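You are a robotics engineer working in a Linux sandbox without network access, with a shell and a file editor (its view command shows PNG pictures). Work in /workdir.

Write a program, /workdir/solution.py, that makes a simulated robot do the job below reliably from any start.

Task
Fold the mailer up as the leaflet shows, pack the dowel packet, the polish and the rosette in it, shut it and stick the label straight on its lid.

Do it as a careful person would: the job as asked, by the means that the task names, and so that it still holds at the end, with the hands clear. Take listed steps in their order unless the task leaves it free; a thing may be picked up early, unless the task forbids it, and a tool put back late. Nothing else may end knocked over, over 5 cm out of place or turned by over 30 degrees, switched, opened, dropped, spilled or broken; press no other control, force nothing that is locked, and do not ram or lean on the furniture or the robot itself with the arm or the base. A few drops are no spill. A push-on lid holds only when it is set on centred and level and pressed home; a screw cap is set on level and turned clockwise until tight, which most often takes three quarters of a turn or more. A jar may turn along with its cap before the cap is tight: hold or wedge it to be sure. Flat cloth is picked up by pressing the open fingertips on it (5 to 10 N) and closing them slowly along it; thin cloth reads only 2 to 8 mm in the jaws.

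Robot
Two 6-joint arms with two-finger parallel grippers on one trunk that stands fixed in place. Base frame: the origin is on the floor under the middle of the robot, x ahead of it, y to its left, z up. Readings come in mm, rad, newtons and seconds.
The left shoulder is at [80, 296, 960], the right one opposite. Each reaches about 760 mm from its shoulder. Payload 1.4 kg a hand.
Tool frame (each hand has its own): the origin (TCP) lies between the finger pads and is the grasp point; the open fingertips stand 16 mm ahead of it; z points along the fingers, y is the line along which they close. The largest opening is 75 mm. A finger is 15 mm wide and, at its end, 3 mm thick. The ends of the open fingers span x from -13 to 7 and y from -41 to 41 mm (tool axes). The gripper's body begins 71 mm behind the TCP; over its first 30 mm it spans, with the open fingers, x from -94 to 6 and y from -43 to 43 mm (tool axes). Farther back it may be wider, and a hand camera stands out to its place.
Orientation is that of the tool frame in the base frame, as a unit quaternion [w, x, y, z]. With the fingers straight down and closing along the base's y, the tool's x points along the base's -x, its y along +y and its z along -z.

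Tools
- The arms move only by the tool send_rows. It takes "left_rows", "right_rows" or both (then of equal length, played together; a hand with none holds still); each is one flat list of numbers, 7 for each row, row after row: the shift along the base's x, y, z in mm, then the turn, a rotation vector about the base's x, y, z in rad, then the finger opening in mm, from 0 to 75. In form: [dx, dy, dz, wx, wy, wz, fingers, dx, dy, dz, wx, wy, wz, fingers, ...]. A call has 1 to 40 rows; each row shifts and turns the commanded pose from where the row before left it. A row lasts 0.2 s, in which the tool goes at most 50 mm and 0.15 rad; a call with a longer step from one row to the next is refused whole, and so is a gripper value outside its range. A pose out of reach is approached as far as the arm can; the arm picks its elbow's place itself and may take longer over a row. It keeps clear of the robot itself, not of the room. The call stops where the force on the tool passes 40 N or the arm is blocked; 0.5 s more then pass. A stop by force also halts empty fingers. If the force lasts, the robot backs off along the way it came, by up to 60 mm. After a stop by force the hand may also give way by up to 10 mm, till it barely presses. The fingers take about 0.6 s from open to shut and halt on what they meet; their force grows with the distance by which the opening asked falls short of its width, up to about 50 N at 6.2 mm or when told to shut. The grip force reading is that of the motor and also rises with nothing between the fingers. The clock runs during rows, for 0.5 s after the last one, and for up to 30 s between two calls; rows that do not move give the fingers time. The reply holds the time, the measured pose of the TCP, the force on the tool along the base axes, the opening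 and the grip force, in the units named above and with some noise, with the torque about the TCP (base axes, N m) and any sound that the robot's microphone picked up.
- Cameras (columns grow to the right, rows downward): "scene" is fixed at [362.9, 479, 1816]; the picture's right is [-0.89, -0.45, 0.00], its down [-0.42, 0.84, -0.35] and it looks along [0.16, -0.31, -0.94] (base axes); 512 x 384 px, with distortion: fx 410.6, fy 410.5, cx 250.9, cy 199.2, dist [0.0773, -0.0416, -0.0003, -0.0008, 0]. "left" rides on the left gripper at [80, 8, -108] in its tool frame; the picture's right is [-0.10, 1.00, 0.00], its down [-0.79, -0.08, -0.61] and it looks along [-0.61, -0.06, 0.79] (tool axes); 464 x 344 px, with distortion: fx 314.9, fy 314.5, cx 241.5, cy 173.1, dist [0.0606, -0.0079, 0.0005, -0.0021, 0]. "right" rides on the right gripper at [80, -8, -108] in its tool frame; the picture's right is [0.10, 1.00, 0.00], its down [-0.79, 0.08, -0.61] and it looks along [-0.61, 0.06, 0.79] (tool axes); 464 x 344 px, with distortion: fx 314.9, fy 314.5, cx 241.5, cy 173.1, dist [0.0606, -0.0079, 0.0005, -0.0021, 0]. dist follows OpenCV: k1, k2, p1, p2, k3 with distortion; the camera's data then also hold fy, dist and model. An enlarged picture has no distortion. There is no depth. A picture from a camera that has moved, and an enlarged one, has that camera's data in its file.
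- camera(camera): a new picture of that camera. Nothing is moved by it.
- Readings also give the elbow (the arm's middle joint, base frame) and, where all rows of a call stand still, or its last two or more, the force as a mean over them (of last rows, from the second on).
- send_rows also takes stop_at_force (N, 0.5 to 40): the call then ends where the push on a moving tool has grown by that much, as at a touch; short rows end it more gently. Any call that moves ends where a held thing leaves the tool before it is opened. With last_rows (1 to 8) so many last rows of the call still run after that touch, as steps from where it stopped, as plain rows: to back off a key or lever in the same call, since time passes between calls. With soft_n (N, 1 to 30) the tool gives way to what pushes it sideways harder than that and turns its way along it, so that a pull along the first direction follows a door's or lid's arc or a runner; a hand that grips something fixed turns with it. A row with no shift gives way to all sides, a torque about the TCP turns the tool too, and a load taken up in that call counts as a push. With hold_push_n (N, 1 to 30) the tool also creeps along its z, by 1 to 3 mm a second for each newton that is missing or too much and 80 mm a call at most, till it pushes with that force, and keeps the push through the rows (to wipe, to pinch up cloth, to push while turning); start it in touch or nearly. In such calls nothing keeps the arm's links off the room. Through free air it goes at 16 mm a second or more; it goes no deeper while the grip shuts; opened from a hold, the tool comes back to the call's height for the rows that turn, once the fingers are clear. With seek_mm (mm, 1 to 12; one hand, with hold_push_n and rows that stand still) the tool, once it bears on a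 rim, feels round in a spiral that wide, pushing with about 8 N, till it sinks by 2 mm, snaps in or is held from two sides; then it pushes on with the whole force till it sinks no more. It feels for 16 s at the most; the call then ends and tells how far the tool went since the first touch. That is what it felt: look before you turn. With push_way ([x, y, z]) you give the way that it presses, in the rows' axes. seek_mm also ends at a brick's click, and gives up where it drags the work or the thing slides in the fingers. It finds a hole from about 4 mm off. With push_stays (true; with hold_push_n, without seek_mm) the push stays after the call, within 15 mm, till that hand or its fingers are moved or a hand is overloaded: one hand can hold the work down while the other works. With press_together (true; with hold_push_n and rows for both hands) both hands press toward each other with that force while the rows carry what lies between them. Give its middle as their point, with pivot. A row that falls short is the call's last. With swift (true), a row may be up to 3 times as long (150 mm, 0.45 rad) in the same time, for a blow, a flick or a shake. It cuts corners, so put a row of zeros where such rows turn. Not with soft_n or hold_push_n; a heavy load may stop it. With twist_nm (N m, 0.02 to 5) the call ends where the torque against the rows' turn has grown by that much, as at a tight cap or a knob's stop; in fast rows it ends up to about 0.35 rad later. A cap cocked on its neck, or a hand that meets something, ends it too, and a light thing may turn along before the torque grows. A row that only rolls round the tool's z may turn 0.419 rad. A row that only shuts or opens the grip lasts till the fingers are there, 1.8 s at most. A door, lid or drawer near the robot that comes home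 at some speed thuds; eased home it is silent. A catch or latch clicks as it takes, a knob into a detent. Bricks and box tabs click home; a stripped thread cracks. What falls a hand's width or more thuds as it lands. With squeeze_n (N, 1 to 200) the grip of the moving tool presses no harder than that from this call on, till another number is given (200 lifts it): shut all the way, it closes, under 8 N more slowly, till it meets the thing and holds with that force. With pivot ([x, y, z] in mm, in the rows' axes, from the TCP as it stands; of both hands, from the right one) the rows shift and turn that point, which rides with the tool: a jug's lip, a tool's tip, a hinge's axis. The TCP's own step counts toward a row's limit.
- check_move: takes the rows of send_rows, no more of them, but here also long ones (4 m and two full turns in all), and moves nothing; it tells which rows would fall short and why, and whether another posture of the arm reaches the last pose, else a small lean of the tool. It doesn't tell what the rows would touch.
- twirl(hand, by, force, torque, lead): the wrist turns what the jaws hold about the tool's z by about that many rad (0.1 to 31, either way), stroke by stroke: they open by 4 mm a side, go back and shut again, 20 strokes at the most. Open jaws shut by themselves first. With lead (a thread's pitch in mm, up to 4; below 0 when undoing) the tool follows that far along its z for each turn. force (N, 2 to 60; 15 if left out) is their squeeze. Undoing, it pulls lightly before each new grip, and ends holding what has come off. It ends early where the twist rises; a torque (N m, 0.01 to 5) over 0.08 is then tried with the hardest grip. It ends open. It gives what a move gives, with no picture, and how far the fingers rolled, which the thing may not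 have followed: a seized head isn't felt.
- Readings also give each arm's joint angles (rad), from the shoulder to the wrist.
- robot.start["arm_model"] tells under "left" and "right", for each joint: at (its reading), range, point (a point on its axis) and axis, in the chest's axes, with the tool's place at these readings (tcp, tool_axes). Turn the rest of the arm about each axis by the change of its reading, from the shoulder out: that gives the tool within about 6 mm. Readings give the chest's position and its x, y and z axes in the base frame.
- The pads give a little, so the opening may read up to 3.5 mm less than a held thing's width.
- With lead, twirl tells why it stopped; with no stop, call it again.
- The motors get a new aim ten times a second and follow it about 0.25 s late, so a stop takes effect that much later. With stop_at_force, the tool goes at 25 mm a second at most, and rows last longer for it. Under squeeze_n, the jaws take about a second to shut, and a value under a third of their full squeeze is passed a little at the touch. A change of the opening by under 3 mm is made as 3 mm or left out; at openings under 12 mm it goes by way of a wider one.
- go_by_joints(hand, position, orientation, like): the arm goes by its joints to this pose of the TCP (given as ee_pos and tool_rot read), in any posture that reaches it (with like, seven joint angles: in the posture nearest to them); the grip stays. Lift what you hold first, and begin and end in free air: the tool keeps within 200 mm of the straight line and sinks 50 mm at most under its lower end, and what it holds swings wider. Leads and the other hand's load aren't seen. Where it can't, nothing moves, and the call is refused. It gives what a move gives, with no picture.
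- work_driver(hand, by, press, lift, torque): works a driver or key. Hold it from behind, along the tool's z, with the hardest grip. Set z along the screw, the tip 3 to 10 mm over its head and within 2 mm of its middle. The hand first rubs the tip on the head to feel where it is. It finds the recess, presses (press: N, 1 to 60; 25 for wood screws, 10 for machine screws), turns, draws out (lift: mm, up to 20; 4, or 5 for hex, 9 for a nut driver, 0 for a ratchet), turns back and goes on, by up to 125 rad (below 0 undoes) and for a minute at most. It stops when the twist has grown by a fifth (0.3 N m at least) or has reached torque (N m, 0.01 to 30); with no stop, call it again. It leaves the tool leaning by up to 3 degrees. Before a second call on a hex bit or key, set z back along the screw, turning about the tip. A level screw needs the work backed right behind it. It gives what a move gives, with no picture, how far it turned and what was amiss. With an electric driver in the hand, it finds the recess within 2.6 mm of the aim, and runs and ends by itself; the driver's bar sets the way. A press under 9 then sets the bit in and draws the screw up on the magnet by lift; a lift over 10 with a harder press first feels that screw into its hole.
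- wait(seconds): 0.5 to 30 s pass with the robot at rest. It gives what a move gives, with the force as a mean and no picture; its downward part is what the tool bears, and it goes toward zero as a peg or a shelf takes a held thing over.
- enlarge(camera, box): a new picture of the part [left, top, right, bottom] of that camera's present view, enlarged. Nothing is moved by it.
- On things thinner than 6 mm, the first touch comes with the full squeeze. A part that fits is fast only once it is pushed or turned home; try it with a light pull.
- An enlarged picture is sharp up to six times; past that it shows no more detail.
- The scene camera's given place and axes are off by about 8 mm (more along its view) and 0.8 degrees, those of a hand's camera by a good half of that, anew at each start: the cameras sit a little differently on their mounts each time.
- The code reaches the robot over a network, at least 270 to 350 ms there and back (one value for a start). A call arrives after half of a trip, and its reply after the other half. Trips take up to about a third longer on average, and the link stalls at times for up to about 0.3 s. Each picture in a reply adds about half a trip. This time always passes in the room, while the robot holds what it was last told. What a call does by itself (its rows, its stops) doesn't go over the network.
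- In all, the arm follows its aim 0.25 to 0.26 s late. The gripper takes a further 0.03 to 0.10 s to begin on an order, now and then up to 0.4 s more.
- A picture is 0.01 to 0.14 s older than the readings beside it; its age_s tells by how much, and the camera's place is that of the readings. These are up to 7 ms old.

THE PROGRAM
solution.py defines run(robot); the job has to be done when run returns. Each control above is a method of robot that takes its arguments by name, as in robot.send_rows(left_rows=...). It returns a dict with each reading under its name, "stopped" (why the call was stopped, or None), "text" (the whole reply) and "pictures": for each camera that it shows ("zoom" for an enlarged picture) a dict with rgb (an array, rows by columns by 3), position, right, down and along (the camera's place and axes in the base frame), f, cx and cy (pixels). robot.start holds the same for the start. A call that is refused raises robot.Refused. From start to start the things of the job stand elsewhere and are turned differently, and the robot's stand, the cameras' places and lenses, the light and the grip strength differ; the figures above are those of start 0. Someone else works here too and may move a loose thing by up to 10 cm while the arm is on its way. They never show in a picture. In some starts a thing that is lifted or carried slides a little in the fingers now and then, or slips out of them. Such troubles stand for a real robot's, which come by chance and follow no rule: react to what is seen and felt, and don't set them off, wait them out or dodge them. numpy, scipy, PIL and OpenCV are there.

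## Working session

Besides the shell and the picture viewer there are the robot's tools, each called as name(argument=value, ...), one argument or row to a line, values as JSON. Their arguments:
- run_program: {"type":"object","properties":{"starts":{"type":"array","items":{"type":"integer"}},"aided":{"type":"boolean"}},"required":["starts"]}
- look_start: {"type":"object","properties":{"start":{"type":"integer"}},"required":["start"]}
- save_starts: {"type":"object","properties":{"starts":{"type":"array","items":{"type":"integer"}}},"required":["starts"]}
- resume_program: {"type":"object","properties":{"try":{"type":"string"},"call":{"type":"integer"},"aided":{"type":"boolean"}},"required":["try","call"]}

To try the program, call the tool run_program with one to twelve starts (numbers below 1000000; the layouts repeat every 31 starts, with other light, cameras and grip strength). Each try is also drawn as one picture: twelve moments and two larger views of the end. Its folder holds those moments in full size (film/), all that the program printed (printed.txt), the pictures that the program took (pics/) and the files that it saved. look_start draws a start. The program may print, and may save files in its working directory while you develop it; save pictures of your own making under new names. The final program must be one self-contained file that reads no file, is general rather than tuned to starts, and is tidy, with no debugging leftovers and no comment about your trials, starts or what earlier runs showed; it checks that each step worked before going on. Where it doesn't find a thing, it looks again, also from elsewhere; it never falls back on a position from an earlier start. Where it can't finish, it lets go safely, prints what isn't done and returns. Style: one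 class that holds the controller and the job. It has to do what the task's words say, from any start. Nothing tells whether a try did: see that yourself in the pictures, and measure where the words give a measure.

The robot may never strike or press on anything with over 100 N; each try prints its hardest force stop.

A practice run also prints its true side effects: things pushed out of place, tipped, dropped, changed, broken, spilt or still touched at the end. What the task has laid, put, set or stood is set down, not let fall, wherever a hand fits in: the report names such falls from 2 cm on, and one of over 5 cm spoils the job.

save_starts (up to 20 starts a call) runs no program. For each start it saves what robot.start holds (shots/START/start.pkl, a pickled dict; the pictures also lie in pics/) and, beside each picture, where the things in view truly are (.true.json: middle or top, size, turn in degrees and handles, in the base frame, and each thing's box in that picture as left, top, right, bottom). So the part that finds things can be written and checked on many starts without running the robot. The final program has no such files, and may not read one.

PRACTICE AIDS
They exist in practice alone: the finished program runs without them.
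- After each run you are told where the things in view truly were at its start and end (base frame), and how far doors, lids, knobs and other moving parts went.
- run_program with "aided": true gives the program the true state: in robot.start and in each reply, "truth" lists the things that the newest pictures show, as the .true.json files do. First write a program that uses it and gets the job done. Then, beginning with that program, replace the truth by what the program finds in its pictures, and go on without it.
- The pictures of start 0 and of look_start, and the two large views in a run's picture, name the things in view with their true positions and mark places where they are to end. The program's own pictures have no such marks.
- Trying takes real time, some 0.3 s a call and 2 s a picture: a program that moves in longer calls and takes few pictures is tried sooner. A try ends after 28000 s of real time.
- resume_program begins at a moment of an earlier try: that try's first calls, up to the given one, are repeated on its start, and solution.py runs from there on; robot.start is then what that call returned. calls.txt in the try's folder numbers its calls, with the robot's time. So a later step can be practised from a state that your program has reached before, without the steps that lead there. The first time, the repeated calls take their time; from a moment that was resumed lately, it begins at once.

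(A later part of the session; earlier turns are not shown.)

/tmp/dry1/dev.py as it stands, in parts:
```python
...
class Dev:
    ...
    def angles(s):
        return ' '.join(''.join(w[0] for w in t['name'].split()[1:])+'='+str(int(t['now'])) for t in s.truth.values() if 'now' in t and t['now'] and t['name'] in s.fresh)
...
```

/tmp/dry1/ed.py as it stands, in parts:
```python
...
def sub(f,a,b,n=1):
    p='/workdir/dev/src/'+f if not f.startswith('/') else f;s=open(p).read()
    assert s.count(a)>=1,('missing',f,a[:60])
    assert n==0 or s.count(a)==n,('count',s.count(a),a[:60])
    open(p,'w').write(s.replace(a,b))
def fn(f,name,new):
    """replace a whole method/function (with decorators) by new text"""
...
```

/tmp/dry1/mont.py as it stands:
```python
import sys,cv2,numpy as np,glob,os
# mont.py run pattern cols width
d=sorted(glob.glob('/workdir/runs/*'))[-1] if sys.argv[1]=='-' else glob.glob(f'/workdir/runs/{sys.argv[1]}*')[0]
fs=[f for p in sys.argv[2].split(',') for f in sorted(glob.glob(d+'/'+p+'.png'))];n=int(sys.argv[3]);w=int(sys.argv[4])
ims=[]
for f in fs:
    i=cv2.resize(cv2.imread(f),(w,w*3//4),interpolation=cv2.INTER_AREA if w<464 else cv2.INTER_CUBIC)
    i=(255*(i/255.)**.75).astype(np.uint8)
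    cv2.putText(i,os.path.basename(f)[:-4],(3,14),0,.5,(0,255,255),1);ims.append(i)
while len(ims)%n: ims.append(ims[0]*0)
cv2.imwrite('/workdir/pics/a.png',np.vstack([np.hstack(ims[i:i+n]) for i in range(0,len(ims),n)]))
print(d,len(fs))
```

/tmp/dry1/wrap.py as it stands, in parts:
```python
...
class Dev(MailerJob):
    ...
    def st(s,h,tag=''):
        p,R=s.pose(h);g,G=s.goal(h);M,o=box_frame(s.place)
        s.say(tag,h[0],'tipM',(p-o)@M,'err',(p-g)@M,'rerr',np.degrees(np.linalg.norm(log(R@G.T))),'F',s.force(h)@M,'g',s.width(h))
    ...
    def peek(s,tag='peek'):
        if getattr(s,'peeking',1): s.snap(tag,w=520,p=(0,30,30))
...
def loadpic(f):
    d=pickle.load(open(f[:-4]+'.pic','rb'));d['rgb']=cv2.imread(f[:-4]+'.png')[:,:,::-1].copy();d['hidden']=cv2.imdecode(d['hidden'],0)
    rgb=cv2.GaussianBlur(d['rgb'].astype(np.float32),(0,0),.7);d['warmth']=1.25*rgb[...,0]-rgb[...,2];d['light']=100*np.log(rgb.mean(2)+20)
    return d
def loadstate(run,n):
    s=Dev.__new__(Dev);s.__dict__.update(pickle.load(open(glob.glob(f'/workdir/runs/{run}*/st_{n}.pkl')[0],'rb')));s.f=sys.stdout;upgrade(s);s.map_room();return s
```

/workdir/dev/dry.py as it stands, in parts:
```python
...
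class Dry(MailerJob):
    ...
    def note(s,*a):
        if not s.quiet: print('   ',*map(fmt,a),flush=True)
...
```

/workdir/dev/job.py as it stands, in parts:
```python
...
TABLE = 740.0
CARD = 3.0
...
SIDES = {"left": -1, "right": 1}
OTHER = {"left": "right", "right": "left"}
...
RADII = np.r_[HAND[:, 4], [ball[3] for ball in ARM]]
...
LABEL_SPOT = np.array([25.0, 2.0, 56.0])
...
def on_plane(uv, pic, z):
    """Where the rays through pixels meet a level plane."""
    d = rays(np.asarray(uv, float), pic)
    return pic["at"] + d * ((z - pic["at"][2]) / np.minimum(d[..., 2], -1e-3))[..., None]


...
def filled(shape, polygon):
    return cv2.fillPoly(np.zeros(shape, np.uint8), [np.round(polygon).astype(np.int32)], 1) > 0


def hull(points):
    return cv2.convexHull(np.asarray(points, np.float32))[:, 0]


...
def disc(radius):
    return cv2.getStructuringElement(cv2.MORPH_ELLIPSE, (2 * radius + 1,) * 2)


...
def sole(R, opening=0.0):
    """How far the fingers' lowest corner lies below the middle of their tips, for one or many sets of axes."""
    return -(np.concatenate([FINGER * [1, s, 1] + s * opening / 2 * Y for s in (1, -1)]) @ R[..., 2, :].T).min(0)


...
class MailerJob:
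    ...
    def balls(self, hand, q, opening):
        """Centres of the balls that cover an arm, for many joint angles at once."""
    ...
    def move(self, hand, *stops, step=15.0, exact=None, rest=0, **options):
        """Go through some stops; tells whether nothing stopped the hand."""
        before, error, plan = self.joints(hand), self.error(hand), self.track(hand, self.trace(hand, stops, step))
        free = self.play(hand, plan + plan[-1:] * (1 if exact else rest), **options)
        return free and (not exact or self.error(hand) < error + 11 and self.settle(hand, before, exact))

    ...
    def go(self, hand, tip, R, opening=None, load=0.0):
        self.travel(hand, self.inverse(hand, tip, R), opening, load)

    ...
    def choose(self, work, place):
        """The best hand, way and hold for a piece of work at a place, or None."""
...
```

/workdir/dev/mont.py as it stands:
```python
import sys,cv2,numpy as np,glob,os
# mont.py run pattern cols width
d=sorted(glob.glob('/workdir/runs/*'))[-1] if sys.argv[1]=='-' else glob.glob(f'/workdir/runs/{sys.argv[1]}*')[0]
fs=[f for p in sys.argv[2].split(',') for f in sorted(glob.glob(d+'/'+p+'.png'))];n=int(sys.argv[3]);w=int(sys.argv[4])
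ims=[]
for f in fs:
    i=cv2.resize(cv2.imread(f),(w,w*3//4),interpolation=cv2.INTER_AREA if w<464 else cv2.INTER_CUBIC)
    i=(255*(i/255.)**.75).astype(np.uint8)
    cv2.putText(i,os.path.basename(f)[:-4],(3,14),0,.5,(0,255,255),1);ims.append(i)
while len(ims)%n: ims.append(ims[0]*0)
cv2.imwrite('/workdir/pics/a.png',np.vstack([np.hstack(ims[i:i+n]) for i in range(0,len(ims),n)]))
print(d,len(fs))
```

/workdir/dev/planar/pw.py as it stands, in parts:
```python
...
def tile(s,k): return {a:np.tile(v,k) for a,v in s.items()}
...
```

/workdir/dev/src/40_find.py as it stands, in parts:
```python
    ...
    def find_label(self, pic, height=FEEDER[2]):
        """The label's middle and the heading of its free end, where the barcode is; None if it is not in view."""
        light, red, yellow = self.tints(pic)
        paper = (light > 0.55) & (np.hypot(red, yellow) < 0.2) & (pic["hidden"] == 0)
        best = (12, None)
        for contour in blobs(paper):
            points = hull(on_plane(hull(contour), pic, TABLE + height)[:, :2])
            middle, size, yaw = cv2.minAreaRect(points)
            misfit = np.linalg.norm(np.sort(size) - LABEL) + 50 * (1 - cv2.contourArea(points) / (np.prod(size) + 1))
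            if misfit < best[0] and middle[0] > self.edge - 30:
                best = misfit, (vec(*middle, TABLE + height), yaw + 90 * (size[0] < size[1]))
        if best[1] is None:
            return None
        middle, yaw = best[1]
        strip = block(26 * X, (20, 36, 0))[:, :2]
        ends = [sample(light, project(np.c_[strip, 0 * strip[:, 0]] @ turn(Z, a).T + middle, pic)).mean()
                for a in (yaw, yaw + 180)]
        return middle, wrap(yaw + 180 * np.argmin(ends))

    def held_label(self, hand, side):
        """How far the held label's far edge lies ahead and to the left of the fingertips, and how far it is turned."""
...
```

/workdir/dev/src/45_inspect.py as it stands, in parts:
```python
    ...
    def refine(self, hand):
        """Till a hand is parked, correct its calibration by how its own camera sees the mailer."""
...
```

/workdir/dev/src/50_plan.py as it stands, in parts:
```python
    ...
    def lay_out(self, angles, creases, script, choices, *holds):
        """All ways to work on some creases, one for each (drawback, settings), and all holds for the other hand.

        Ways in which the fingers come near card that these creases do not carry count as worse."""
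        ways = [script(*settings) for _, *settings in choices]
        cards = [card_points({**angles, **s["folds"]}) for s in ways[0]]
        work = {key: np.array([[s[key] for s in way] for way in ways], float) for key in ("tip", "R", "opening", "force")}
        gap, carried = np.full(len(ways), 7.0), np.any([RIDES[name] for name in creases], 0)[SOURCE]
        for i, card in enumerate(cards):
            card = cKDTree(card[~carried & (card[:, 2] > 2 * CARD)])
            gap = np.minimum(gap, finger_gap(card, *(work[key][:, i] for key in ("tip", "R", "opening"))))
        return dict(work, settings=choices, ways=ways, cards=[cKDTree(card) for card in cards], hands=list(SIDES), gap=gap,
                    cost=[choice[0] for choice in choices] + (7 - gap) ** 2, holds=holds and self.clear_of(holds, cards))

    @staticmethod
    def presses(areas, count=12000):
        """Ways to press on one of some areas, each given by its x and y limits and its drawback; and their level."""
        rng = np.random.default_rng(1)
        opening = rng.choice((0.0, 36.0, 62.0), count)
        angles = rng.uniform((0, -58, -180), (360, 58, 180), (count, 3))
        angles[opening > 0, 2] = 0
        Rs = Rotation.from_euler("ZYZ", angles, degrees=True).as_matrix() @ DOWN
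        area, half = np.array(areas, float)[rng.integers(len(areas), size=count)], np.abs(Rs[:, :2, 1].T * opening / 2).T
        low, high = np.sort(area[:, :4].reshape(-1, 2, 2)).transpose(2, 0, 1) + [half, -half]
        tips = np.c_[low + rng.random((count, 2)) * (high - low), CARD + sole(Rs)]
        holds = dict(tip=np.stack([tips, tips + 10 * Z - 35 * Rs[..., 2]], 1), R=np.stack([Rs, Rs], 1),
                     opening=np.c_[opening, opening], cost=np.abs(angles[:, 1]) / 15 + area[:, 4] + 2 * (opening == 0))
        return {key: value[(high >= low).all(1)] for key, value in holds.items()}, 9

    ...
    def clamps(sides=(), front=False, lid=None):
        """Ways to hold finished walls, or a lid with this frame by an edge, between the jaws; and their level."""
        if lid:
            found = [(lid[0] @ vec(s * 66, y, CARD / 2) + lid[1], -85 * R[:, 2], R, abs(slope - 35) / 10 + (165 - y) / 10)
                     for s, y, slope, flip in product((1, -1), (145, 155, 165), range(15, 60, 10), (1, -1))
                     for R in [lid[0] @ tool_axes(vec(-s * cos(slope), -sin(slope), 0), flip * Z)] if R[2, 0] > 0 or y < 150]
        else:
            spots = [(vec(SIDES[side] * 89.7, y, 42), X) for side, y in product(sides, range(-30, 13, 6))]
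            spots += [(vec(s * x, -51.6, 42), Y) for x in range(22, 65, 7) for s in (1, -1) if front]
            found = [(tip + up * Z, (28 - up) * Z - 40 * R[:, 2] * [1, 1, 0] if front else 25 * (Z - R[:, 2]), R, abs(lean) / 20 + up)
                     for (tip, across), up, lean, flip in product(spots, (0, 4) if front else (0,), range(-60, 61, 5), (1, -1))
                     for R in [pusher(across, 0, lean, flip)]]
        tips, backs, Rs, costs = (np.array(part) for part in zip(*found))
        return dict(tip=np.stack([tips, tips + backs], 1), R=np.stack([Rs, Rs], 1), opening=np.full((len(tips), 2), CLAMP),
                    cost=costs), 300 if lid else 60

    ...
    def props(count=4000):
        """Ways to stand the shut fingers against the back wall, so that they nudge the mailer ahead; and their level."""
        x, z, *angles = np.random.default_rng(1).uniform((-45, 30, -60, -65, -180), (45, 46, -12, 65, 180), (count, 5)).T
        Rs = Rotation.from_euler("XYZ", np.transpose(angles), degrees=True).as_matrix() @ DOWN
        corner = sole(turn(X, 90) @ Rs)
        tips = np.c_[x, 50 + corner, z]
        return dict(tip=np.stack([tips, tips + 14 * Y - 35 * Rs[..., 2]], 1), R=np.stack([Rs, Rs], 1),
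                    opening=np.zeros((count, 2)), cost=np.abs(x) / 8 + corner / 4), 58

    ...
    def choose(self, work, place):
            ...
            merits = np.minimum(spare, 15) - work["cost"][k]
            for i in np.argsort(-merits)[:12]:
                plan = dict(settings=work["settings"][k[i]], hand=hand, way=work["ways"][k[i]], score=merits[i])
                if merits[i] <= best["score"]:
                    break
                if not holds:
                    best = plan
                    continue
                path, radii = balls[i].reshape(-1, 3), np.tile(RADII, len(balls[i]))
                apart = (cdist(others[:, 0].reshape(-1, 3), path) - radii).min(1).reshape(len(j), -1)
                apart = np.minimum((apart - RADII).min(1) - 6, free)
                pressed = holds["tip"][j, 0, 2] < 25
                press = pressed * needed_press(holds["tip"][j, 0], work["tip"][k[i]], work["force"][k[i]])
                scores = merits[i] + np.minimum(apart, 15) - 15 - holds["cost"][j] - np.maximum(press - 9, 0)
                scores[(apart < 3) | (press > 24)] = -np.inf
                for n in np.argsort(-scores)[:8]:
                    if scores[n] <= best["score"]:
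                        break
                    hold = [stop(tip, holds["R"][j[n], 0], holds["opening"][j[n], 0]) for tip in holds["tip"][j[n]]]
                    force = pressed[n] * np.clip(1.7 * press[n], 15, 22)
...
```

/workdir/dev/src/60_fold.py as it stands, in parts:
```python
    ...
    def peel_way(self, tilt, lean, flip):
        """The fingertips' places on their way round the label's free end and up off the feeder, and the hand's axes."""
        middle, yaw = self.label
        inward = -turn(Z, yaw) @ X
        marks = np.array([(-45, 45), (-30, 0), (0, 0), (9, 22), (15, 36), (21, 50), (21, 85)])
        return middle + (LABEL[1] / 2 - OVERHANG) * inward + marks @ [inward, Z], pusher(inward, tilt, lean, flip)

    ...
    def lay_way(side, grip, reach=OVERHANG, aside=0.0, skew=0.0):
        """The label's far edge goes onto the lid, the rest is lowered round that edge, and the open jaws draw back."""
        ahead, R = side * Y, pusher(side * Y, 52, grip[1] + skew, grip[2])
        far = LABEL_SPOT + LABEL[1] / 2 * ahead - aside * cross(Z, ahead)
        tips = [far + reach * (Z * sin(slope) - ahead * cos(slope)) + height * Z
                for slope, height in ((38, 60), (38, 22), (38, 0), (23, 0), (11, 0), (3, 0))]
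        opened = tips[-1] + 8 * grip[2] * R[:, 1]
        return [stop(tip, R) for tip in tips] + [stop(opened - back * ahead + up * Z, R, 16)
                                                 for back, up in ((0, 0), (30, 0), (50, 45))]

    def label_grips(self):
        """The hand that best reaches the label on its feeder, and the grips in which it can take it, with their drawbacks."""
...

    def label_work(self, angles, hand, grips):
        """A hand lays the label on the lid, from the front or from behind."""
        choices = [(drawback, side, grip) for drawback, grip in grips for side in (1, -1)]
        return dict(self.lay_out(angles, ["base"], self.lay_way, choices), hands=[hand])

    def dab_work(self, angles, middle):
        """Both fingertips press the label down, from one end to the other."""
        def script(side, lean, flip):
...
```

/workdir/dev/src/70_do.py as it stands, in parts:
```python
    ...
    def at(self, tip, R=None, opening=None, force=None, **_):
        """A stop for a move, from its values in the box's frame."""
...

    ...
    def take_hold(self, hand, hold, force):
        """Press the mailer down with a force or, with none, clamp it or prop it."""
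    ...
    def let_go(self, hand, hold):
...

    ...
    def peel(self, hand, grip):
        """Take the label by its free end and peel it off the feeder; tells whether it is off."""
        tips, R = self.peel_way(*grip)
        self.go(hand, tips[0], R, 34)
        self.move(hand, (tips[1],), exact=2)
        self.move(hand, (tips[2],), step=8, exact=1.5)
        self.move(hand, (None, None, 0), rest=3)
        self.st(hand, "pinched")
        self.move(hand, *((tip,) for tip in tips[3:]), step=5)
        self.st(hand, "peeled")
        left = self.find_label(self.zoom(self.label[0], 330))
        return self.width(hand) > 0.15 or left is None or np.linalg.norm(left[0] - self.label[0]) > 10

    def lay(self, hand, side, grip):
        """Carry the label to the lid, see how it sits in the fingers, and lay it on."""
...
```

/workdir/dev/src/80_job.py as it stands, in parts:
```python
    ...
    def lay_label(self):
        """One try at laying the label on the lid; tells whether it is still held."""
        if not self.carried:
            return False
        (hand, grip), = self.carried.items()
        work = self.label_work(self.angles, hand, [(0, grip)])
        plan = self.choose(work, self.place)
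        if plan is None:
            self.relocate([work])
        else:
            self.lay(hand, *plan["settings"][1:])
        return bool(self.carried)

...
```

```bash
cd /workdir/dev; cat l.sh; ./l.sh 089 0 60 200; ls ../runs | tail -5; ls ../runs/089*/ ../runs/089*/pics | head -60
```

```text
#!/bin/sh
# usage: l.sh RUN FROM TO
for f in /workdir/runs/$1*; do
awk -F'[][]' -v a=${2:-0} -v b=${3:-99999} '$2>=a && $2<=b || $2==""' $f/log.txt | sed 's/[rl][bf]e=[0-9]* //g; s/fw=\(89\|90\) //g; s/[lr][wi][tw]=[0-9]* //g; s/[lr]ow=\(89\|90\) //g; s/rerr //; s/, /,/g' | cut -c1-${4:-200}
done
  File "/workdir/dev/wrap.py",line 82,in go_on
    s.persist(step);s.mark('STEP '+name)
    ~~~~~~~~~^^^^^^
  File "/workdir/dev/job.py",line 2574,in persist
    raise failure
  File "/workdir/dev/job.py",line 2565,in persist
    self.check()
    ~~~~~~~~~~^^
  File "/workdir/dev/wrap.py",line 95,in check
    t=time.process_time();s.inspect(*outcomes);s.say('seen',s.place,' '.join(f'{short(n)}={a:.0f}' for n,a in s.angles.items() if abs(a)>.5),'| true',s.tang(),s.tplace(),round(time.process_time()-t,1)
                          ~~~~~~~~~^^^^^^^^^^^
  File "/workdir/dev/job.py",line 1331,in inspect
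    raise Failure("the mailer cannot be made out")
job.Failure: the mailer cannot be made out

085_start20
086_start20
087_start20
088_start20
089_start20
../runs/089_start20/:
calls.txt
film
film.png
log.txt
p1143s.pic
p1143s.png
p1144s.pic
p1144s.png
p1146r.pic
p1146r.png
p1148r.pic
p1148r.png
p1150r.pic
p1150r.png
p1152r.pic
p1152r.png
p1154r.pic
p1154r.png
p1156r.pic
p1156r.png
p1158r.pic
p1158r.png
p1166s.pic
p1166s.png
p1168r.pic
p1168r.png
p1173s.pic
p1173s.png
p1175s.pic
p1175s.png
p1180s.pic
p1180s.png
p1186s.pic
p1186s.png
p1187s.pic
p1187s.png
p1189l.pic
p1189l.png
p1191l.pic
p1191l.png
p1193l.pic
p1193l.png
p1195l.pic
p1195l.png
p1197s.pic
p1197s.png
p1198s.pic
p1198s.png
p1200l.pic
p1200l.png
p1202l.pic
p1202l.png
p1204l.pic
p1204l.png
p1206l.pic
p1206l.png
p1208s.pic
p1208s.png
p1209s.pic
```

```bash
cd /workdir/dev; ./l.sh 089 1140 1187 260; python3 mont.py 089 'p1144s,p1146r,p1166s,p1175s,p1180s,p1186s' 3 512
```

```text
[1144] label right (0.0,1,[52,0,-1]) 15.0 (array([ 581.38549805,-162.39710999, 815.        ]),np.float64(-150.38050842285156)) {'name': 'label','centre': [587.0,-159.0,815.0],'size': [60.0,80.0,0.0],'yaw': -59.0,'tilt': 0,'foot_top_z': [815.0,816.0]}
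[1158] near (array([ 581.38549805,-162.39710999, 815.        ]),np.float64(-150.38050842285156))
[1164] STOPPED stopped in row 3 (right hand): the force on the tool passed its limit at 40 N (the readings are from after the stop); the commanded pose is now the measured one
[1164] pinched r tipM [249.5,210.0,82.1] err [0.0,0.0,0.0] 0.0 F [-0.5,0.2,0.4] g 0.3
[1165] peeled r tipM [244.3,218.0,150.7] err [5.2,-4.5,-9.3] 1.5 F [0.4,0.8,-1.1] g 0.3
[1166] MARK STEP take the label t 3320.8
[1168] refine right [-0.8,-2.7,3.4] 191.5 282
[1173] held label 66.3 -0.9 -0.5 60.0
[1175] peek bw=91 rw=93 lw=88 l=91 t=88 | in ([402.0,110.0,743.0],-99.0)
[1180] peek bw=91 rw=93 lw=88 l=91 t=88 | in ([402.0,110.0,743.0],-99.0)
[1183] MARK STEP lay it on the lid t 3357.9
[1187] match 1 0.0 -227.2 []
  File "/workdir/dev/wrap.py",line 82,in go_on
    s.persist(step);s.mark('STEP '+name)
    ~~~~~~~~~^^^^^^
  File "/workdir/dev/job.py",line 2574,in persist
    raise failure
  File "/workdir/dev/job.py",line 2565,in persist
    self.check()
    ~~~~~~~~~~^^
  File "/workdir/dev/wrap.py",line 95,in check
    t=time.process_time();s.inspect(*outcomes);s.say('seen',s.place,' '.join(f'{short(n)}={a:.0f}' for n,a in s.angles.items() if abs(a)>.5),'| true',s.tang(),s.tplace(),round(time.process_time()-t,1))
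                          ~~~~~~~~~^^^^^^^^^^^
  File "/workdir/dev/job.py",line 1331,in inspect
    raise Failure("the mailer cannot be made out")
job.Failure: the mailer cannot be made out

/workdir/runs/089_start20 6
```

View /workdir/pics/a.png

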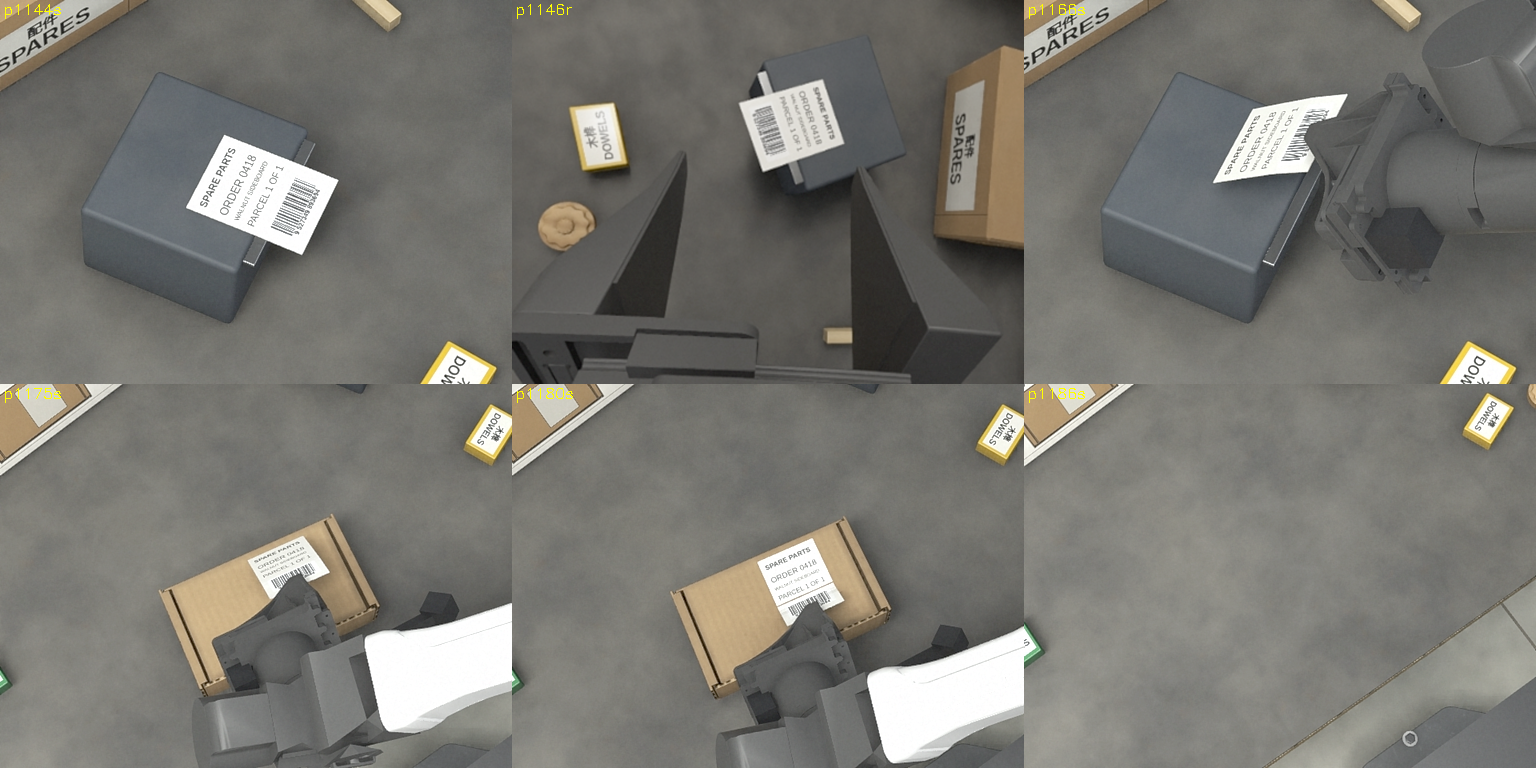

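```bash
cd /workdir/dev; cat ed.py; cat > /tmp/e1.py <<'EOF'
from ed import *
sub('50_plan.py','''    def presses(areas, count=12000):
        """Ways to press on one of some areas, each given by its x and y limits and its drawback; and their level."""''','''    def presses(areas, height=CARD, count=12000):
        """Ways to press on one of some areas, each given by its x and y limits and its drawback; and their level."""''')
sub('50_plan.py','''(high - low), CARD + sole(Rs)]''','''(high - low), height + sole(Rs)]''')
sub('50_plan.py','''opening=np.c_[opening, opening], cost=np.abs(angles[:, 1]) / 15 + area[:, 4] + 2 * (opening == 0))
        return {key: value[(high >= low).all(1)] for key, value in holds.items()}, 9''','''opening=np.c_[opening, opening], cost=np.abs(angles[:, 1]) / 15 + area[:, 4] + 2 * (opening == 0),
                     pressed=np.ones(count))
        return {key: value[(high >= low).all(1)] for key, value in holds.items()}, height + 6''')
sub('50_plan.py','''                    cost=costs), 300 if lid else 60''','''                    cost=costs, pressed=0 * costs), 300 if lid else 60''')
sub('50_plan.py','''cost=np.abs(x) / 8 + corner / 4), 58''','''cost=np.abs(x) / 8 + corner / 4, pressed=np.zeros(count)), 58''')
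sub('50_plan.py','''pressed = holds["tip"][j, 0, 2] < 25''','''pressed = holds["pressed"][j]''')
fn('60_fold.py','label_work','''    def label_work(self, angles, hand, grips):
        """A hand lays the label on the lid, from the front or from behind, and the other presses on it."""
        x, y, z = LABEL_SPOT
        choices = [(drawback, side, grip) for drawback, grip in grips for side in (1, -1)]
        holds = self.presses([(x - 22, x + 22, y - 28, y + 28, 0)], z)
        return dict(self.lay_out(angles, ["base"], self.lay_way, choices, holds), hands=[hand])
''')
sub('60_fold.py','''marks = np.array([(-45, 45), (-30, 0), (0, 0), (9, 22), (15, 36), (21, 50), (21, 85)])''','''marks = np.array([(-45, 45), (-30, 2), (2, 6), (9, 24), (15, 38), (21, 52), (21, 85)])''')
sub('60_fold.py','''for back, up in ((0, 0), (30, 0), (50, 45))]''','''for back, up in ((0, 0), (45, 4), (65, 45))]''')
sub('70_do.py','''        self.move(hand, (None, None, 0), rest=3)
        self.st(hand, "pinched")
        self.move(hand, *((tip,) for tip in tips[3:]), step=5)''','''        self.move(hand, (None, None, 0), step=2.2, rest=3)
        self.st(hand, "pinched")
        self.move(hand, *((tip,) for tip in tips[3:]), step=5)''')
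fn('70_do.py','lay','''    def lay(self, plan):
        """See how the label sits in the fingers and lay it on; the other hand keeps it down while the sticky finger leaves it."""
        hand, hold, (_, side, grip) = plan["hand"], plan["hold"], plan["settings"]
        self.note("plan", hand, plan["settings"], plan["score"], hold[0]["tip"], hold[0]["R"][:, 2], hold[0]["R"][:, 1], hold[0]["opening"], plan["press"])
        self.go(hand, *self.at(**plan["way"][0])[:2], load=70)
        self.refine(hand)
        self.move(hand, self.at(**plan["way"][1]), exact=1.5)
        way = self.lay_way(side, grip, *self.held_label(hand, side))
        for s in way[1:6]:
            self.move(hand, self.at(**s), step=5, exact=None if s is way[5] else 1.5)
        self.carried = {}
        self.peek()
        try:
            self.go(OTHER[hand], *self.at(**hold[1])[:3])
            self.take_hold(OTHER[hand], hold[0], plan["press"])
            self.st(OTHER[hand], "hold")
            self.peek()
        finally:
            self.move(hand, self.at(**way[6]), step=3, rest=2)
            self.st(hand, "opened")
            for u in (0.25, 0.5, 0.75): self.move(hand, self.at(way[6]["tip"] + u * (way[7]["tip"] - way[6]["tip"])), step=4); self.st(hand, "back"); self.peek()
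            self.move(hand, self.at(**way[7]), step=4)
            self.st(hand, "back")
            self.peek()
            self.move(hand, self.at(**way[8]))
        self.let_go(OTHER[hand], hold)
''')
sub('80_job.py','''self.lay(hand, *plan["settings"][1:])''','''self.lay(plan)''')
sub('40_find.py','''            points = hull(on_plane(hull(contour), pic, TABLE + height)[:, :2])
            middle, size, yaw = cv2.minAreaRect(points)
''','''            outline = on_plane(contour, pic, TABLE + height)[:, :2]
            corner = np.median(outline, 0) - 80
            sheet = filled((320, 320), np.clip(2 * (outline - corner), -9, 329)).astype(np.uint8)
            sheet = cv2.morphologyEx(sheet, cv2.MORPH_OPEN, disc(16))
            if not sheet.any():
                continue
            points = hull(np.argwhere(sheet)[:, ::-1] / 2 + corner)
            middle, size, yaw = cv2.minAreaRect(points)
''')
EOF
./r.sh /tmp/e1.py; sh build.sh; cat > /tmp/t1.py <<'EOF'
from wrap import *
b=loadstate('088',1140)
for f in ['p1143s','p1144s','p1146r','p1148r','p1150r','p1152r','p1154r','p1156r','p1158r','p1166s']:
    pic=loadpic(f'/workdir/runs/089_start20/{f}.png'); t=time.time()
    print(f,b.find_label(pic),pic['truth'].get('label',{}).get('centre'),round(time.time()-t,2))
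EOF
./r.sh /tmp/t1.py; cat /tmp/d2.py; ./r.sh /tmp/d2.py 2>&1 | cut -c1-220 | tail -30
```

```text
import re
def sub(f,a,b,n=1):
    p='/workdir/dev/src/'+f if not f.startswith('/') else f;s=open(p).read()
    assert s.count(a)>=1,('missing',f,a[:60])
    assert n==0 or s.count(a)==n,('count',s.count(a),a[:60])
    open(p,'w').write(s.replace(a,b))
def fn(f,name,new):
    """replace a whole method/function (with decorators) by new text"""
    p='/workdir/dev/src/'+f;s=open(p).read()
    m=re.search(r'^( *)(@staticmethod\n *)?def '+name+r'\(',s,re.M);assert m,name
    ind=m.group(1);rest=s[m.end():]
    e=re.search(r'\n+(?='+(ind+r'(def |@|# -)' if ind else r'\S')+')',rest)
    end=m.end()+(e.start() if e else len(rest.rstrip('\n')))
    if not new.strip(): s=s[:m.start()].rstrip('\n')+s[end:]
    else: s=s[:m.start()]+new.strip('\n')+s[end:]
    open(p,'w').write(s)
def add(f,new):
    p='/workdir/dev/src/'+f;s=open(p).read() if __import__('os').path.exists(p) else ''
    open(p,'w').write(s.rstrip('\n')+('\n\n' if s else '\n')+new.strip('\n')+'\n')
p1143s (array([ 583.02954102, -161.914505  ,  815.        ]), np.float64(-150.68999099731445)) [587.0, -159.0, 815.0] 0.09
p1144s (array([ 581.35461426, -162.44799805,  815.        ]), np.float64(-150.25511741638184)) [587.0, -159.0, 815.0] 0.04
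p1146r (array([ 582.80029297, -162.35751343,  815.        ]), np.float64(-149.82647705078125)) [587.0, -159.0, 815.0] 0.02
p1148r (array([ 584.26751709, -162.66896057,  815.        ]), np.float64(-150.01836013793945)) [587.0, -159.0, 815.0] 0.02
p1150r None [587.0, -159.0, 815.0] 0.02
p1152r None [587.0, -159.0, 815.0] 0.0
p1154r (array([ 581.89312744, -162.08300781,  815.        ]), np.float64(-150.01836013793945)) [587.0, -159.0, 815.0] 0.02
p1156r None [587.0, -159.0, 815.0] 0.02
p1158r None [587.0, -159.0, 815.0] 0.01
p1166s None [593.0, -157.0, 872.0] 0.02
from dry import *
b=Dry(loadstate('088',1140),quiet=False);b.tries.clear();b.angles.update(lid=90,tuck=90)
whole(b,6,9)
    label right (6.0, 1, [60, 20, -1]) -5.2 (array([ 582.80603027, -161.95866394,  815.        ]), np.float64(-150.14734077453613)) {'name': 'label', 'centre': [587.0, -159.0, 815.0], 'size': [60.0, 80.0, 0.0], 'yaw': -5
    near (array([ 582.80603027, -161.95866394,  815.        ]), np.float64(-150.14734077453613))
 <ttl>    plan right (0, 1, [60, 20, -1]) 0.8 [11.7, 13.0, 59.5] [0.7, -0.2, -0.7] [-0.5, 0.7, -0.6] 0.0 15.0
 <liotl>    plan left (0.0, 1, 0, -1) 15.0
  :l 15 <pio>  | 143s cpu 2
```

```bash
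cd /workdir/dev; cat > /tmp/e1.py <<'EOF'
from ed import *
sub('60_fold.py','''(-45, 45), (-30, 2), (2, 6), (9, 24), (15, 38), (21, 52), (21, 85)''','''(-45, 45), (-30, 0), (0, 0), (3, 9), (9, 24), (15, 38), (21, 52), (21, 85)''')
sub('70_do.py','''        self.move(hand, (None, None, 0), step=2.2, rest=3)
        self.st(hand, "pinched")
        self.move(hand, *((tip,) for tip in tips[3:]), step=5)''','''        self.move(hand, (tips[3], None, 0), step=2.2, rest=3)
        self.st(hand, "pinched")
        self.move(hand, *((tip,) for tip in tips[4:]), step=5)''')
EOF
./r.sh /tmp/e1.py; sh build.sh; cat > /tmp/t1.py <<'EOF'
from wrap import *
b=loadstate('088',1140);b.angles.update(lid=90,tuck=90)
hand,grips=b.label_grips();print(hand,b.place)
for d,g in grips:
  for side in (1,-1):
    out=[]
    for cut in (0,5):
        w=b.lay_out(b.angles,['base'],lambda s,g:b.lay_way(s,g)[cut:],[(0,side,g)],b.presses([(3,47,-26,30,0)],56));w['hands']=[hand]
        p=b.choose(w,b.place);out.append(p and (round(p['score'],1),p['hold'][0]['tip'].round(),p['hold'][0]['R'][:,2].round(1)))
    w['holds']=None;p=b.choose(w,b.place)
    if p: print(round(d,1),g,side,round(p['score'],1),out)
EOF
./r.sh /tmp/t1.py
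```

```text
right [398.23390705 108.42459051 -99.74011793]
2.0 [44, 0, -1] 1 15.0 [None, None]
10.7 [44, 20, -1] 1 11.5 [(np.float64(0.8), array([12., 13., 60.]), array([ 0.7, -0.2, -0.7])), (np.float64(8.3), array([21., 17., 58.]), array([ 0.3, -0.1, -1. ]))]
0.0 [52, 0, -1] 1 15.0 [None, None]
6.6 [52, 20, -1] 1 11.5 [(np.float64(0.8), array([12., 13., 60.]), array([ 0.7, -0.2, -0.7])), (np.float64(8.3), array([21., 17., 58.]), array([ 0.3, -0.1, -1. ]))]
2.0 [60, 0, -1] 1 15.0 [None, None]
6.0 [60, 20, -1] 1 11.5 [(np.float64(0.8), array([12., 13., 60.]), array([ 0.7, -0.2, -0.7])), (np.float64(8.3), array([21., 17., 58.]), array([ 0.3, -0.1, -1. ]))]
```

```bash
cd /workdir/dev; cat > /tmp/e1.py <<'EOF'
from ed import *
sub('50_plan.py','''                path, radii = balls[i].reshape(-1, 3), np.tile(RADII, len(balls[i]))
''','''                path = balls[i, work["unheld"]:].reshape(-1, 3)
                radii = np.resize(RADII, len(path))
''')
sub('50_plan.py','''hands=list(SIDES), gap=gap,
''','''hands=list(SIDES), unheld=0, gap=gap,
''')
sub('60_fold.py','''self.lay_way, choices, holds), hands=[hand])''','''self.lay_way, choices, holds), hands=[hand], unheld=5)''')
EOF
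./r.sh /tmp/e1.py; sh build.sh; ./r.sh /tmp/d2.py 2>&1 | cut -c1-220 | tail -30; cat ../solution.py
```

```text
    label right (6.0, 1, [60, 20, -1]) 2.3 (array([ 582.80603027, -161.95866394,  815.        ]), np.float64(-150.14734077453613)) {'name': 'label', 'centre': [587.0, -159.0, 815.0], 'size': [60.0, 80.0, 0.0], 'yaw': -59
    near (array([ 582.80603027, -161.95866394,  815.        ]), np.float64(-150.14734077453613))
 <ttl>    plan right (0, 1, [60, 20, -1]) 8.3 [20.6, 16.6, 57.9] [0.3, -0.1, -1.0] [-0.4, -0.9, -0.1] 0.0 15.0
 <liotl>    plan left (0.0, 1, 0, -1) 15.0
  :l 15 <pio>  | 144s cpu 1
import sys; sys.path.insert(0,'/workdir/dev')
from wrap import *
def run(robot):
    b=Dev(robot,('088',1140));b.tries.clear();b.now=robot.start;b.stop_before=();b.watched=()
    b.angles.update(lid=90,tuck=90)
    b.go_on(6,9,cap=700,most=2)
```

```bash
cd /workdir; sed -i 's/cap=700/cap=260/' solution.py
```

```text
(no output)
```

resume_program(
  try="088_start20",
  call=1140,
  aided=true,
)

```text
start 20: the program ran to its end; ended at 3425 s after 62 calls; force stops 0; side effects: none; picture: runs/090_start20/film.png
truly, at the start (base frame, mm): mailer middle [453.0, 93.0, 741.0], turned -108.0 degrees; dowel packet middle [427.0, -198.0, 750.0], turned 113.0 degrees; mailer inside top [456.0, 92.0, 743.0], turned -108.0 degrees; polish middle [323.0, -365.0, 749.0], turned -75.0 degrees; rosette middle [418.0, -281.0, 749.0], turned 3.0 degrees; label middle [587.0, -159.0, 815.0], turned -59.0 degrees; mailer right front ear middle [346.0, 10.0, 741.0], turned to -0.0 degrees (shut 90.0, open 0.0); mailer front wall middle [378.0, 117.0, 741.0], turned to 0.0 degrees (shut 90.0, open 0.0); mailer right outer wall middle [416.0,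 -21.0, 741.0], turned to -0.0 degrees (shut 90.0, open 0.0); mailer right wall top middle [407.0, -49.0, 741.0], turned to -0.0 degrees (shut 90.0, open 0.0); mailer right inner wall middle [398.0, -77.0, 741.0], turned to 0.0 degrees (shut 90.0, open 0.0); mailer left front ear middle [413.0, 224.0, 741.0], turned to -0.0 degrees (shut 90.0, open 0.0); mailer right back ear middle [492.0, -37.0, 741.0], turned to 0.0 degrees (shut 90.0, open 0.0); mailer back wall middle [527.0, 70.0, 741.0], turned to -0.0 degrees (shut 90.0, open 0.0); mailer left outer wall middle [489.0, 208.0, 741.0], turned to -0.0 degrees (shut 90.0, open 0.0); label feeder middle [624.0, -137.0, 777.0], turned -59.0 degrees
truly, at the end (base frame, mm): dowel packet middle [427.0, -198.0, 750.0], turned 113.0 degrees; mailer inside top [402.0, 110.0, 743.0], turned -99.0 degrees; polish middle [323.0, -365.0, 749.0], turned -75.0 degrees; rosette middle [418.0, -281.0, 749.0], turned 3.0 degrees; label middle [397.0, 85.0, 794.0], turned -99.0 degrees; mailer lid middle [399.0, 110.0, 792.0], turned to 91.5 degrees (shut 90.0, open 0.0); mailer front wall middle [347.0, 119.0, 768.0], turned to 89.3 degrees (shut 90.0, open 0.0); mailer right wall top middle [384.0, 21.0, 795.0], turned to 79.7 degrees (shut 90.0, open 0.0); mailer tuck flap middle [350.0, 118.0, 767.0], turned to 88.0 degrees (shut 90.0, open 0.0); mailer right lid wing middle [386.0, 30.0, 773.0], turned to 93.1 degrees (shut 90.0, open 0.0); mailer right inner wall middle [384.0, 25.0, 770.0], turned to 99.4 degrees (shut 90.0, open 0.0); mailer right outer wall middle [383.0, 18.0, 768.0], turned to 89.6 degrees (shut 90.0, open 0.0); mailer back wall middle [449.0, 102.0, 768.0], turned to 91.2 degrees (shut 90.0, open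 0.0); mailer left wall top middle [413.0, 199.0, 795.0], turned to 89.9 degrees (shut 90.0, open 0.0); mailer left lid wing middle [412.0, 191.0, 773.0], turned to 88.9 degrees (shut 90.0, open 0.0); mailer left inner wall middle [412.0, 195.0, 769.0], turned to 89.4 degrees (shut 90.0, open 0.0)
truly, parts that move: mailer right front ear turns from 90 (shut) to 0 (open) degrees: -0 at the start, -0 to 89.4 on the way, 89.4 at the end; mailer front wall turns from 90 (shut) to 0 (open) degrees: 0 at the start, 0 to 89.4 on the way, 89.3 at the end; mailer right outer wall turns from 90 (shut) to 0 (open) degrees: -0 at the start, -0 to 89.6 on the way, 89.6 at the end; mailer right wall top turns from 90 (shut) to 0 (open) degrees: -0 at the start, -0 to 79.7 on the way, 79.7 at the end; mailer right inner wall turns from 90 (shut) to 0 (open) degrees: 0 at the start, 0 to 99.4 on the way, 99.4 at the end; mailer left front ear turns from 90 (shut) to 0 (open) degrees: -0 at the start, -0 to -0 on the way, -0 at the end; mailer right back ear turns from 90 (shut) to 0 (open) degrees: 0 at the start, 0 to 0 on the way, 0 at the end; mailer back wall turns from 90 (shut) to 0 (open) degrees: -0 at the start, -0 to 91.2 on the way, 91.2 at the end
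```

```bash
cd /workdir/dev; ./l.sh 090 1140 1300 240; ls ../runs/090*/*.png
```

```text
[1144] label right (6.0,1,[60,20,-1]) 2.3 (array([ 581.35461426,-162.44799805, 815.        ]),np.float64(-150.25511741638184)) {'name': 'label','centre': [587.0,-159.0,815.0],'size': [60.0,80.0,0.0],'yaw': -59.0,'tilt': 0,'foot_top_z': [815
[1146] near (array([ 582.83612061,-162.43130493, 815.        ]),np.float64(-150.16445922851562))
[1152] pinched r tipM [249.5,207.9,82.2] err [-0.9,-2.1,-1.8] 0.5 F [1.2,-0.3,-0.8] g 0.3
[1153] peeled r tipM [238.7,222.7,153.9] err [-0.2,-1.2,-6.1] 0.9 F [-0.4,-0.7,-1.8] g 0.3
[1154] MARK STEP take the label t 3304.8
[1154] plan right (0,1,[60,20,-1]) 8.3 [20.6,16.6,57.9] [0.3,-0.1,-1.0] [-0.4,-0.9,-0.1] 0.0 15.0
[1156] refine right [3.2,-2.3,2.8] 114.7 172
[1158] held label 63.6 2.6 0.1 59.9
[1164] peek bw=91 rw=93 lw=88 l=91 t=88 | in ([402.0,110.0,743.0],-99.0)
[1167] hold l tipM [16.8,16.2,54.2] err [-3.8,-0.4,-3.7] 0.9 F [0.3,1.5,18.0] g 0.0
[1168] peek bw=91 rw=93 l=91 t=88 | in ([402.0,110.0,743.0],-99.0)
[1169] opened r tipM [26.5,-16.7,65.9] err [-1.3,-0.1,0.2] 0.3 F [-0.3,0.0,-0.1] g 16.4
[1170] back r tipM [27.6,-26.3,65.2] err [-0.1,1.5,-1.4] 0.3 F [-1.6,0.6,-0.3] g 16.4
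[1171] peek bw=91 rw=93 l=91 t=88 | in ([402.0,110.0,743.0],-99.0)
[1172] back r tipM [27.5,-38.0,64.8] err [-0.2,1.1,-2.8] 0.4 F [-0.7,0.7,-0.7] g 16.4
[1173] peek bw=91 rw=93 l=91 t=88 | in ([402.0,110.0,743.0],-99.0)
[1174] back r tipM [27.7,-48.0,67.2] err [-0.0,2.3,-1.4] 0.5 F [-2.5,0.7,-0.1] g 16.4
[1175] peek bw=91 rw=93 l=91 t=88 | in ([402.0,110.0,743.0],-99.0)
[1176] back r tipM [30.0,-61.6,64.3] err [2.3,-0.0,-5.3] 0.9 F [-0.8,-0.7,0.1] g 16.4
[1177] peek bw=91 rw=93 l=91 t=88 | in ([402.0,110.0,743.0],-99.0)
[1179] MARK STEP lay it on the lid t 3359.2
[1183] match 1 67.1 131.0 []
[1183] seen [399.2,107.6,-100.0] bw=90 l=22 t=28 lw=87 rw=110 | true  (([402.0,110.0,743.0],-99.0),([398.0,110.0,741.0],-99.0)) 2.5
[1184] on lid (array([24.2873148 , 0.17302724,56.        ]),np.float64(-0.5133610960882038)) {'name': 'label','centre': [397.0,85.0,794.0],'size': [60.0,80.0,0.0],'yaw': -99.0,'tilt': 3,'foot_top_z': [792.0,796.0]}
[1184] plan left (0.0,1,0,-1) 15.0
[1186] refine left [0.3,0.5,1.4] 35.7 125
[1187] unmoved? 71.1 93 [0.6,0.6,-0.7]
[1189] dab l tipM [22.9,30.0,55.5] err [-1.4,-0.2,-0.5] 0.2 F [0.5,0.9,8.8] g 27.9
[1194] dab l tipM [23.5,8.9,54.5] err [-0.8,-1.2,-1.5] 0.5 F [-0.2,-0.2,8.4] g 27.9
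[1197] dab l tipM [21.3,-11.3,53.1] err [-3.0,-1.5,-2.9] 0.4 F [0.5,-1.2,7.8] g 27.9
[1200] dab l tipM [24.3,-30.8,52.2] err [-0.0,-1.0,-3.8] 0.6 F [0.1,1.1,8.4] g 27.9
[1202] FAILURE the left arm finds no free way ['press_label','carry_out','park','go','travel','free_route']
[1202] FAILURE the left arm finds no free way ['check','inspect','park','go','travel','free_route']
[1202] FAILURE the left arm finds no free way ['check','inspect','park','go','travel','free_route']
[1202] FAILURE the left arm finds no free way ['check','inspect','park','go','travel','free_route']
[1202] FAILURE the left arm finds no free way ['check','inspect','park','go','travel','free_route']
[1202] FAILURE the left arm finds no free way ['check','inspect','park','go','travel','free_route']
[1202] Traceback (most recent call last):
  File "/workdir/dev/wrap.py",line 82,in go_on
    s.persist(step);s.mark('STEP '+name)
    ~~~~~~~~~^^^^^^
  File "/workdir/dev/job.py",line 2594,in persist
    raise failure
  File "/workdir/dev/job.py",line 2585,in persist
    self.check()
    ~~~~~~~~~~^^
  File "/workdir/dev/wrap.py",line 95,in check
    t=time.process_time();s.inspect(*outcomes);s.say('seen',s.place,' '.join(f'{short(n)}={a:.0f}' for n,a in s.angles.items() if abs(a)>.5),'| true',s.tang(),s.tplace(),round(time.process_time()-t,1))
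                          ~~~~~~~~~^^^^^^^^^^^
  File "/workdir/dev/job.py",line 1315,in inspect
    self.park(*SIDES)
    ~~~~~~~~~^^^^^^^^
  File "/workdir/dev/job.py",line 826,in park
    ~~~~~~~^^^^^^^^^^^^^^^^^^^^^^^^^^^^^^^^^^^^^^^^^^^^^^^^^^^^^^^^^^^^^^^^^^^^^^^^^^
  File "/workdir/dev/job.py",line 820,in go
    self.travel(hand,self.inverse(hand,tip,R),opening,load)
    ~~~~~~~~~~~^^^^^^^^^^^^^^^^^^^^^^^^^^^^^^^^^^^^^^^^^^^^^^^^^
  File "/workdir/dev/job.py",line 810,in travel
    route = self.free_route(hand,goal,opening,load,margin)
  File "/workdir/dev/job.py",line 804,in free_route
    raise Failure(f"the {hand} arm finds no free way")
job.Failure: the left arm finds no free way

../runs/090_start20/film.png
../runs/090_start20/p1143s.png
../runs/090_start20/p1144s.png
../runs/090_start20/p1146r.png
../runs/090_start20/p1154s.png
../runs/090_start20/p1156r.png
../runs/090_start20/p1158s.png
../runs/090_start20/p1164s.png
../runs/090_start20/p1168s.png
../runs/090_start20/p1171s.png
../runs/090_start20/p1173s.png
../runs/090_start20/p1175s.png
../runs/090_start20/p1177s.png
../runs/090_start20/p1183s.png
../runs/090_start20/p1184s.png
../runs/090_start20/p1186l.png
../runs/090_start20/p1187s.png
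```

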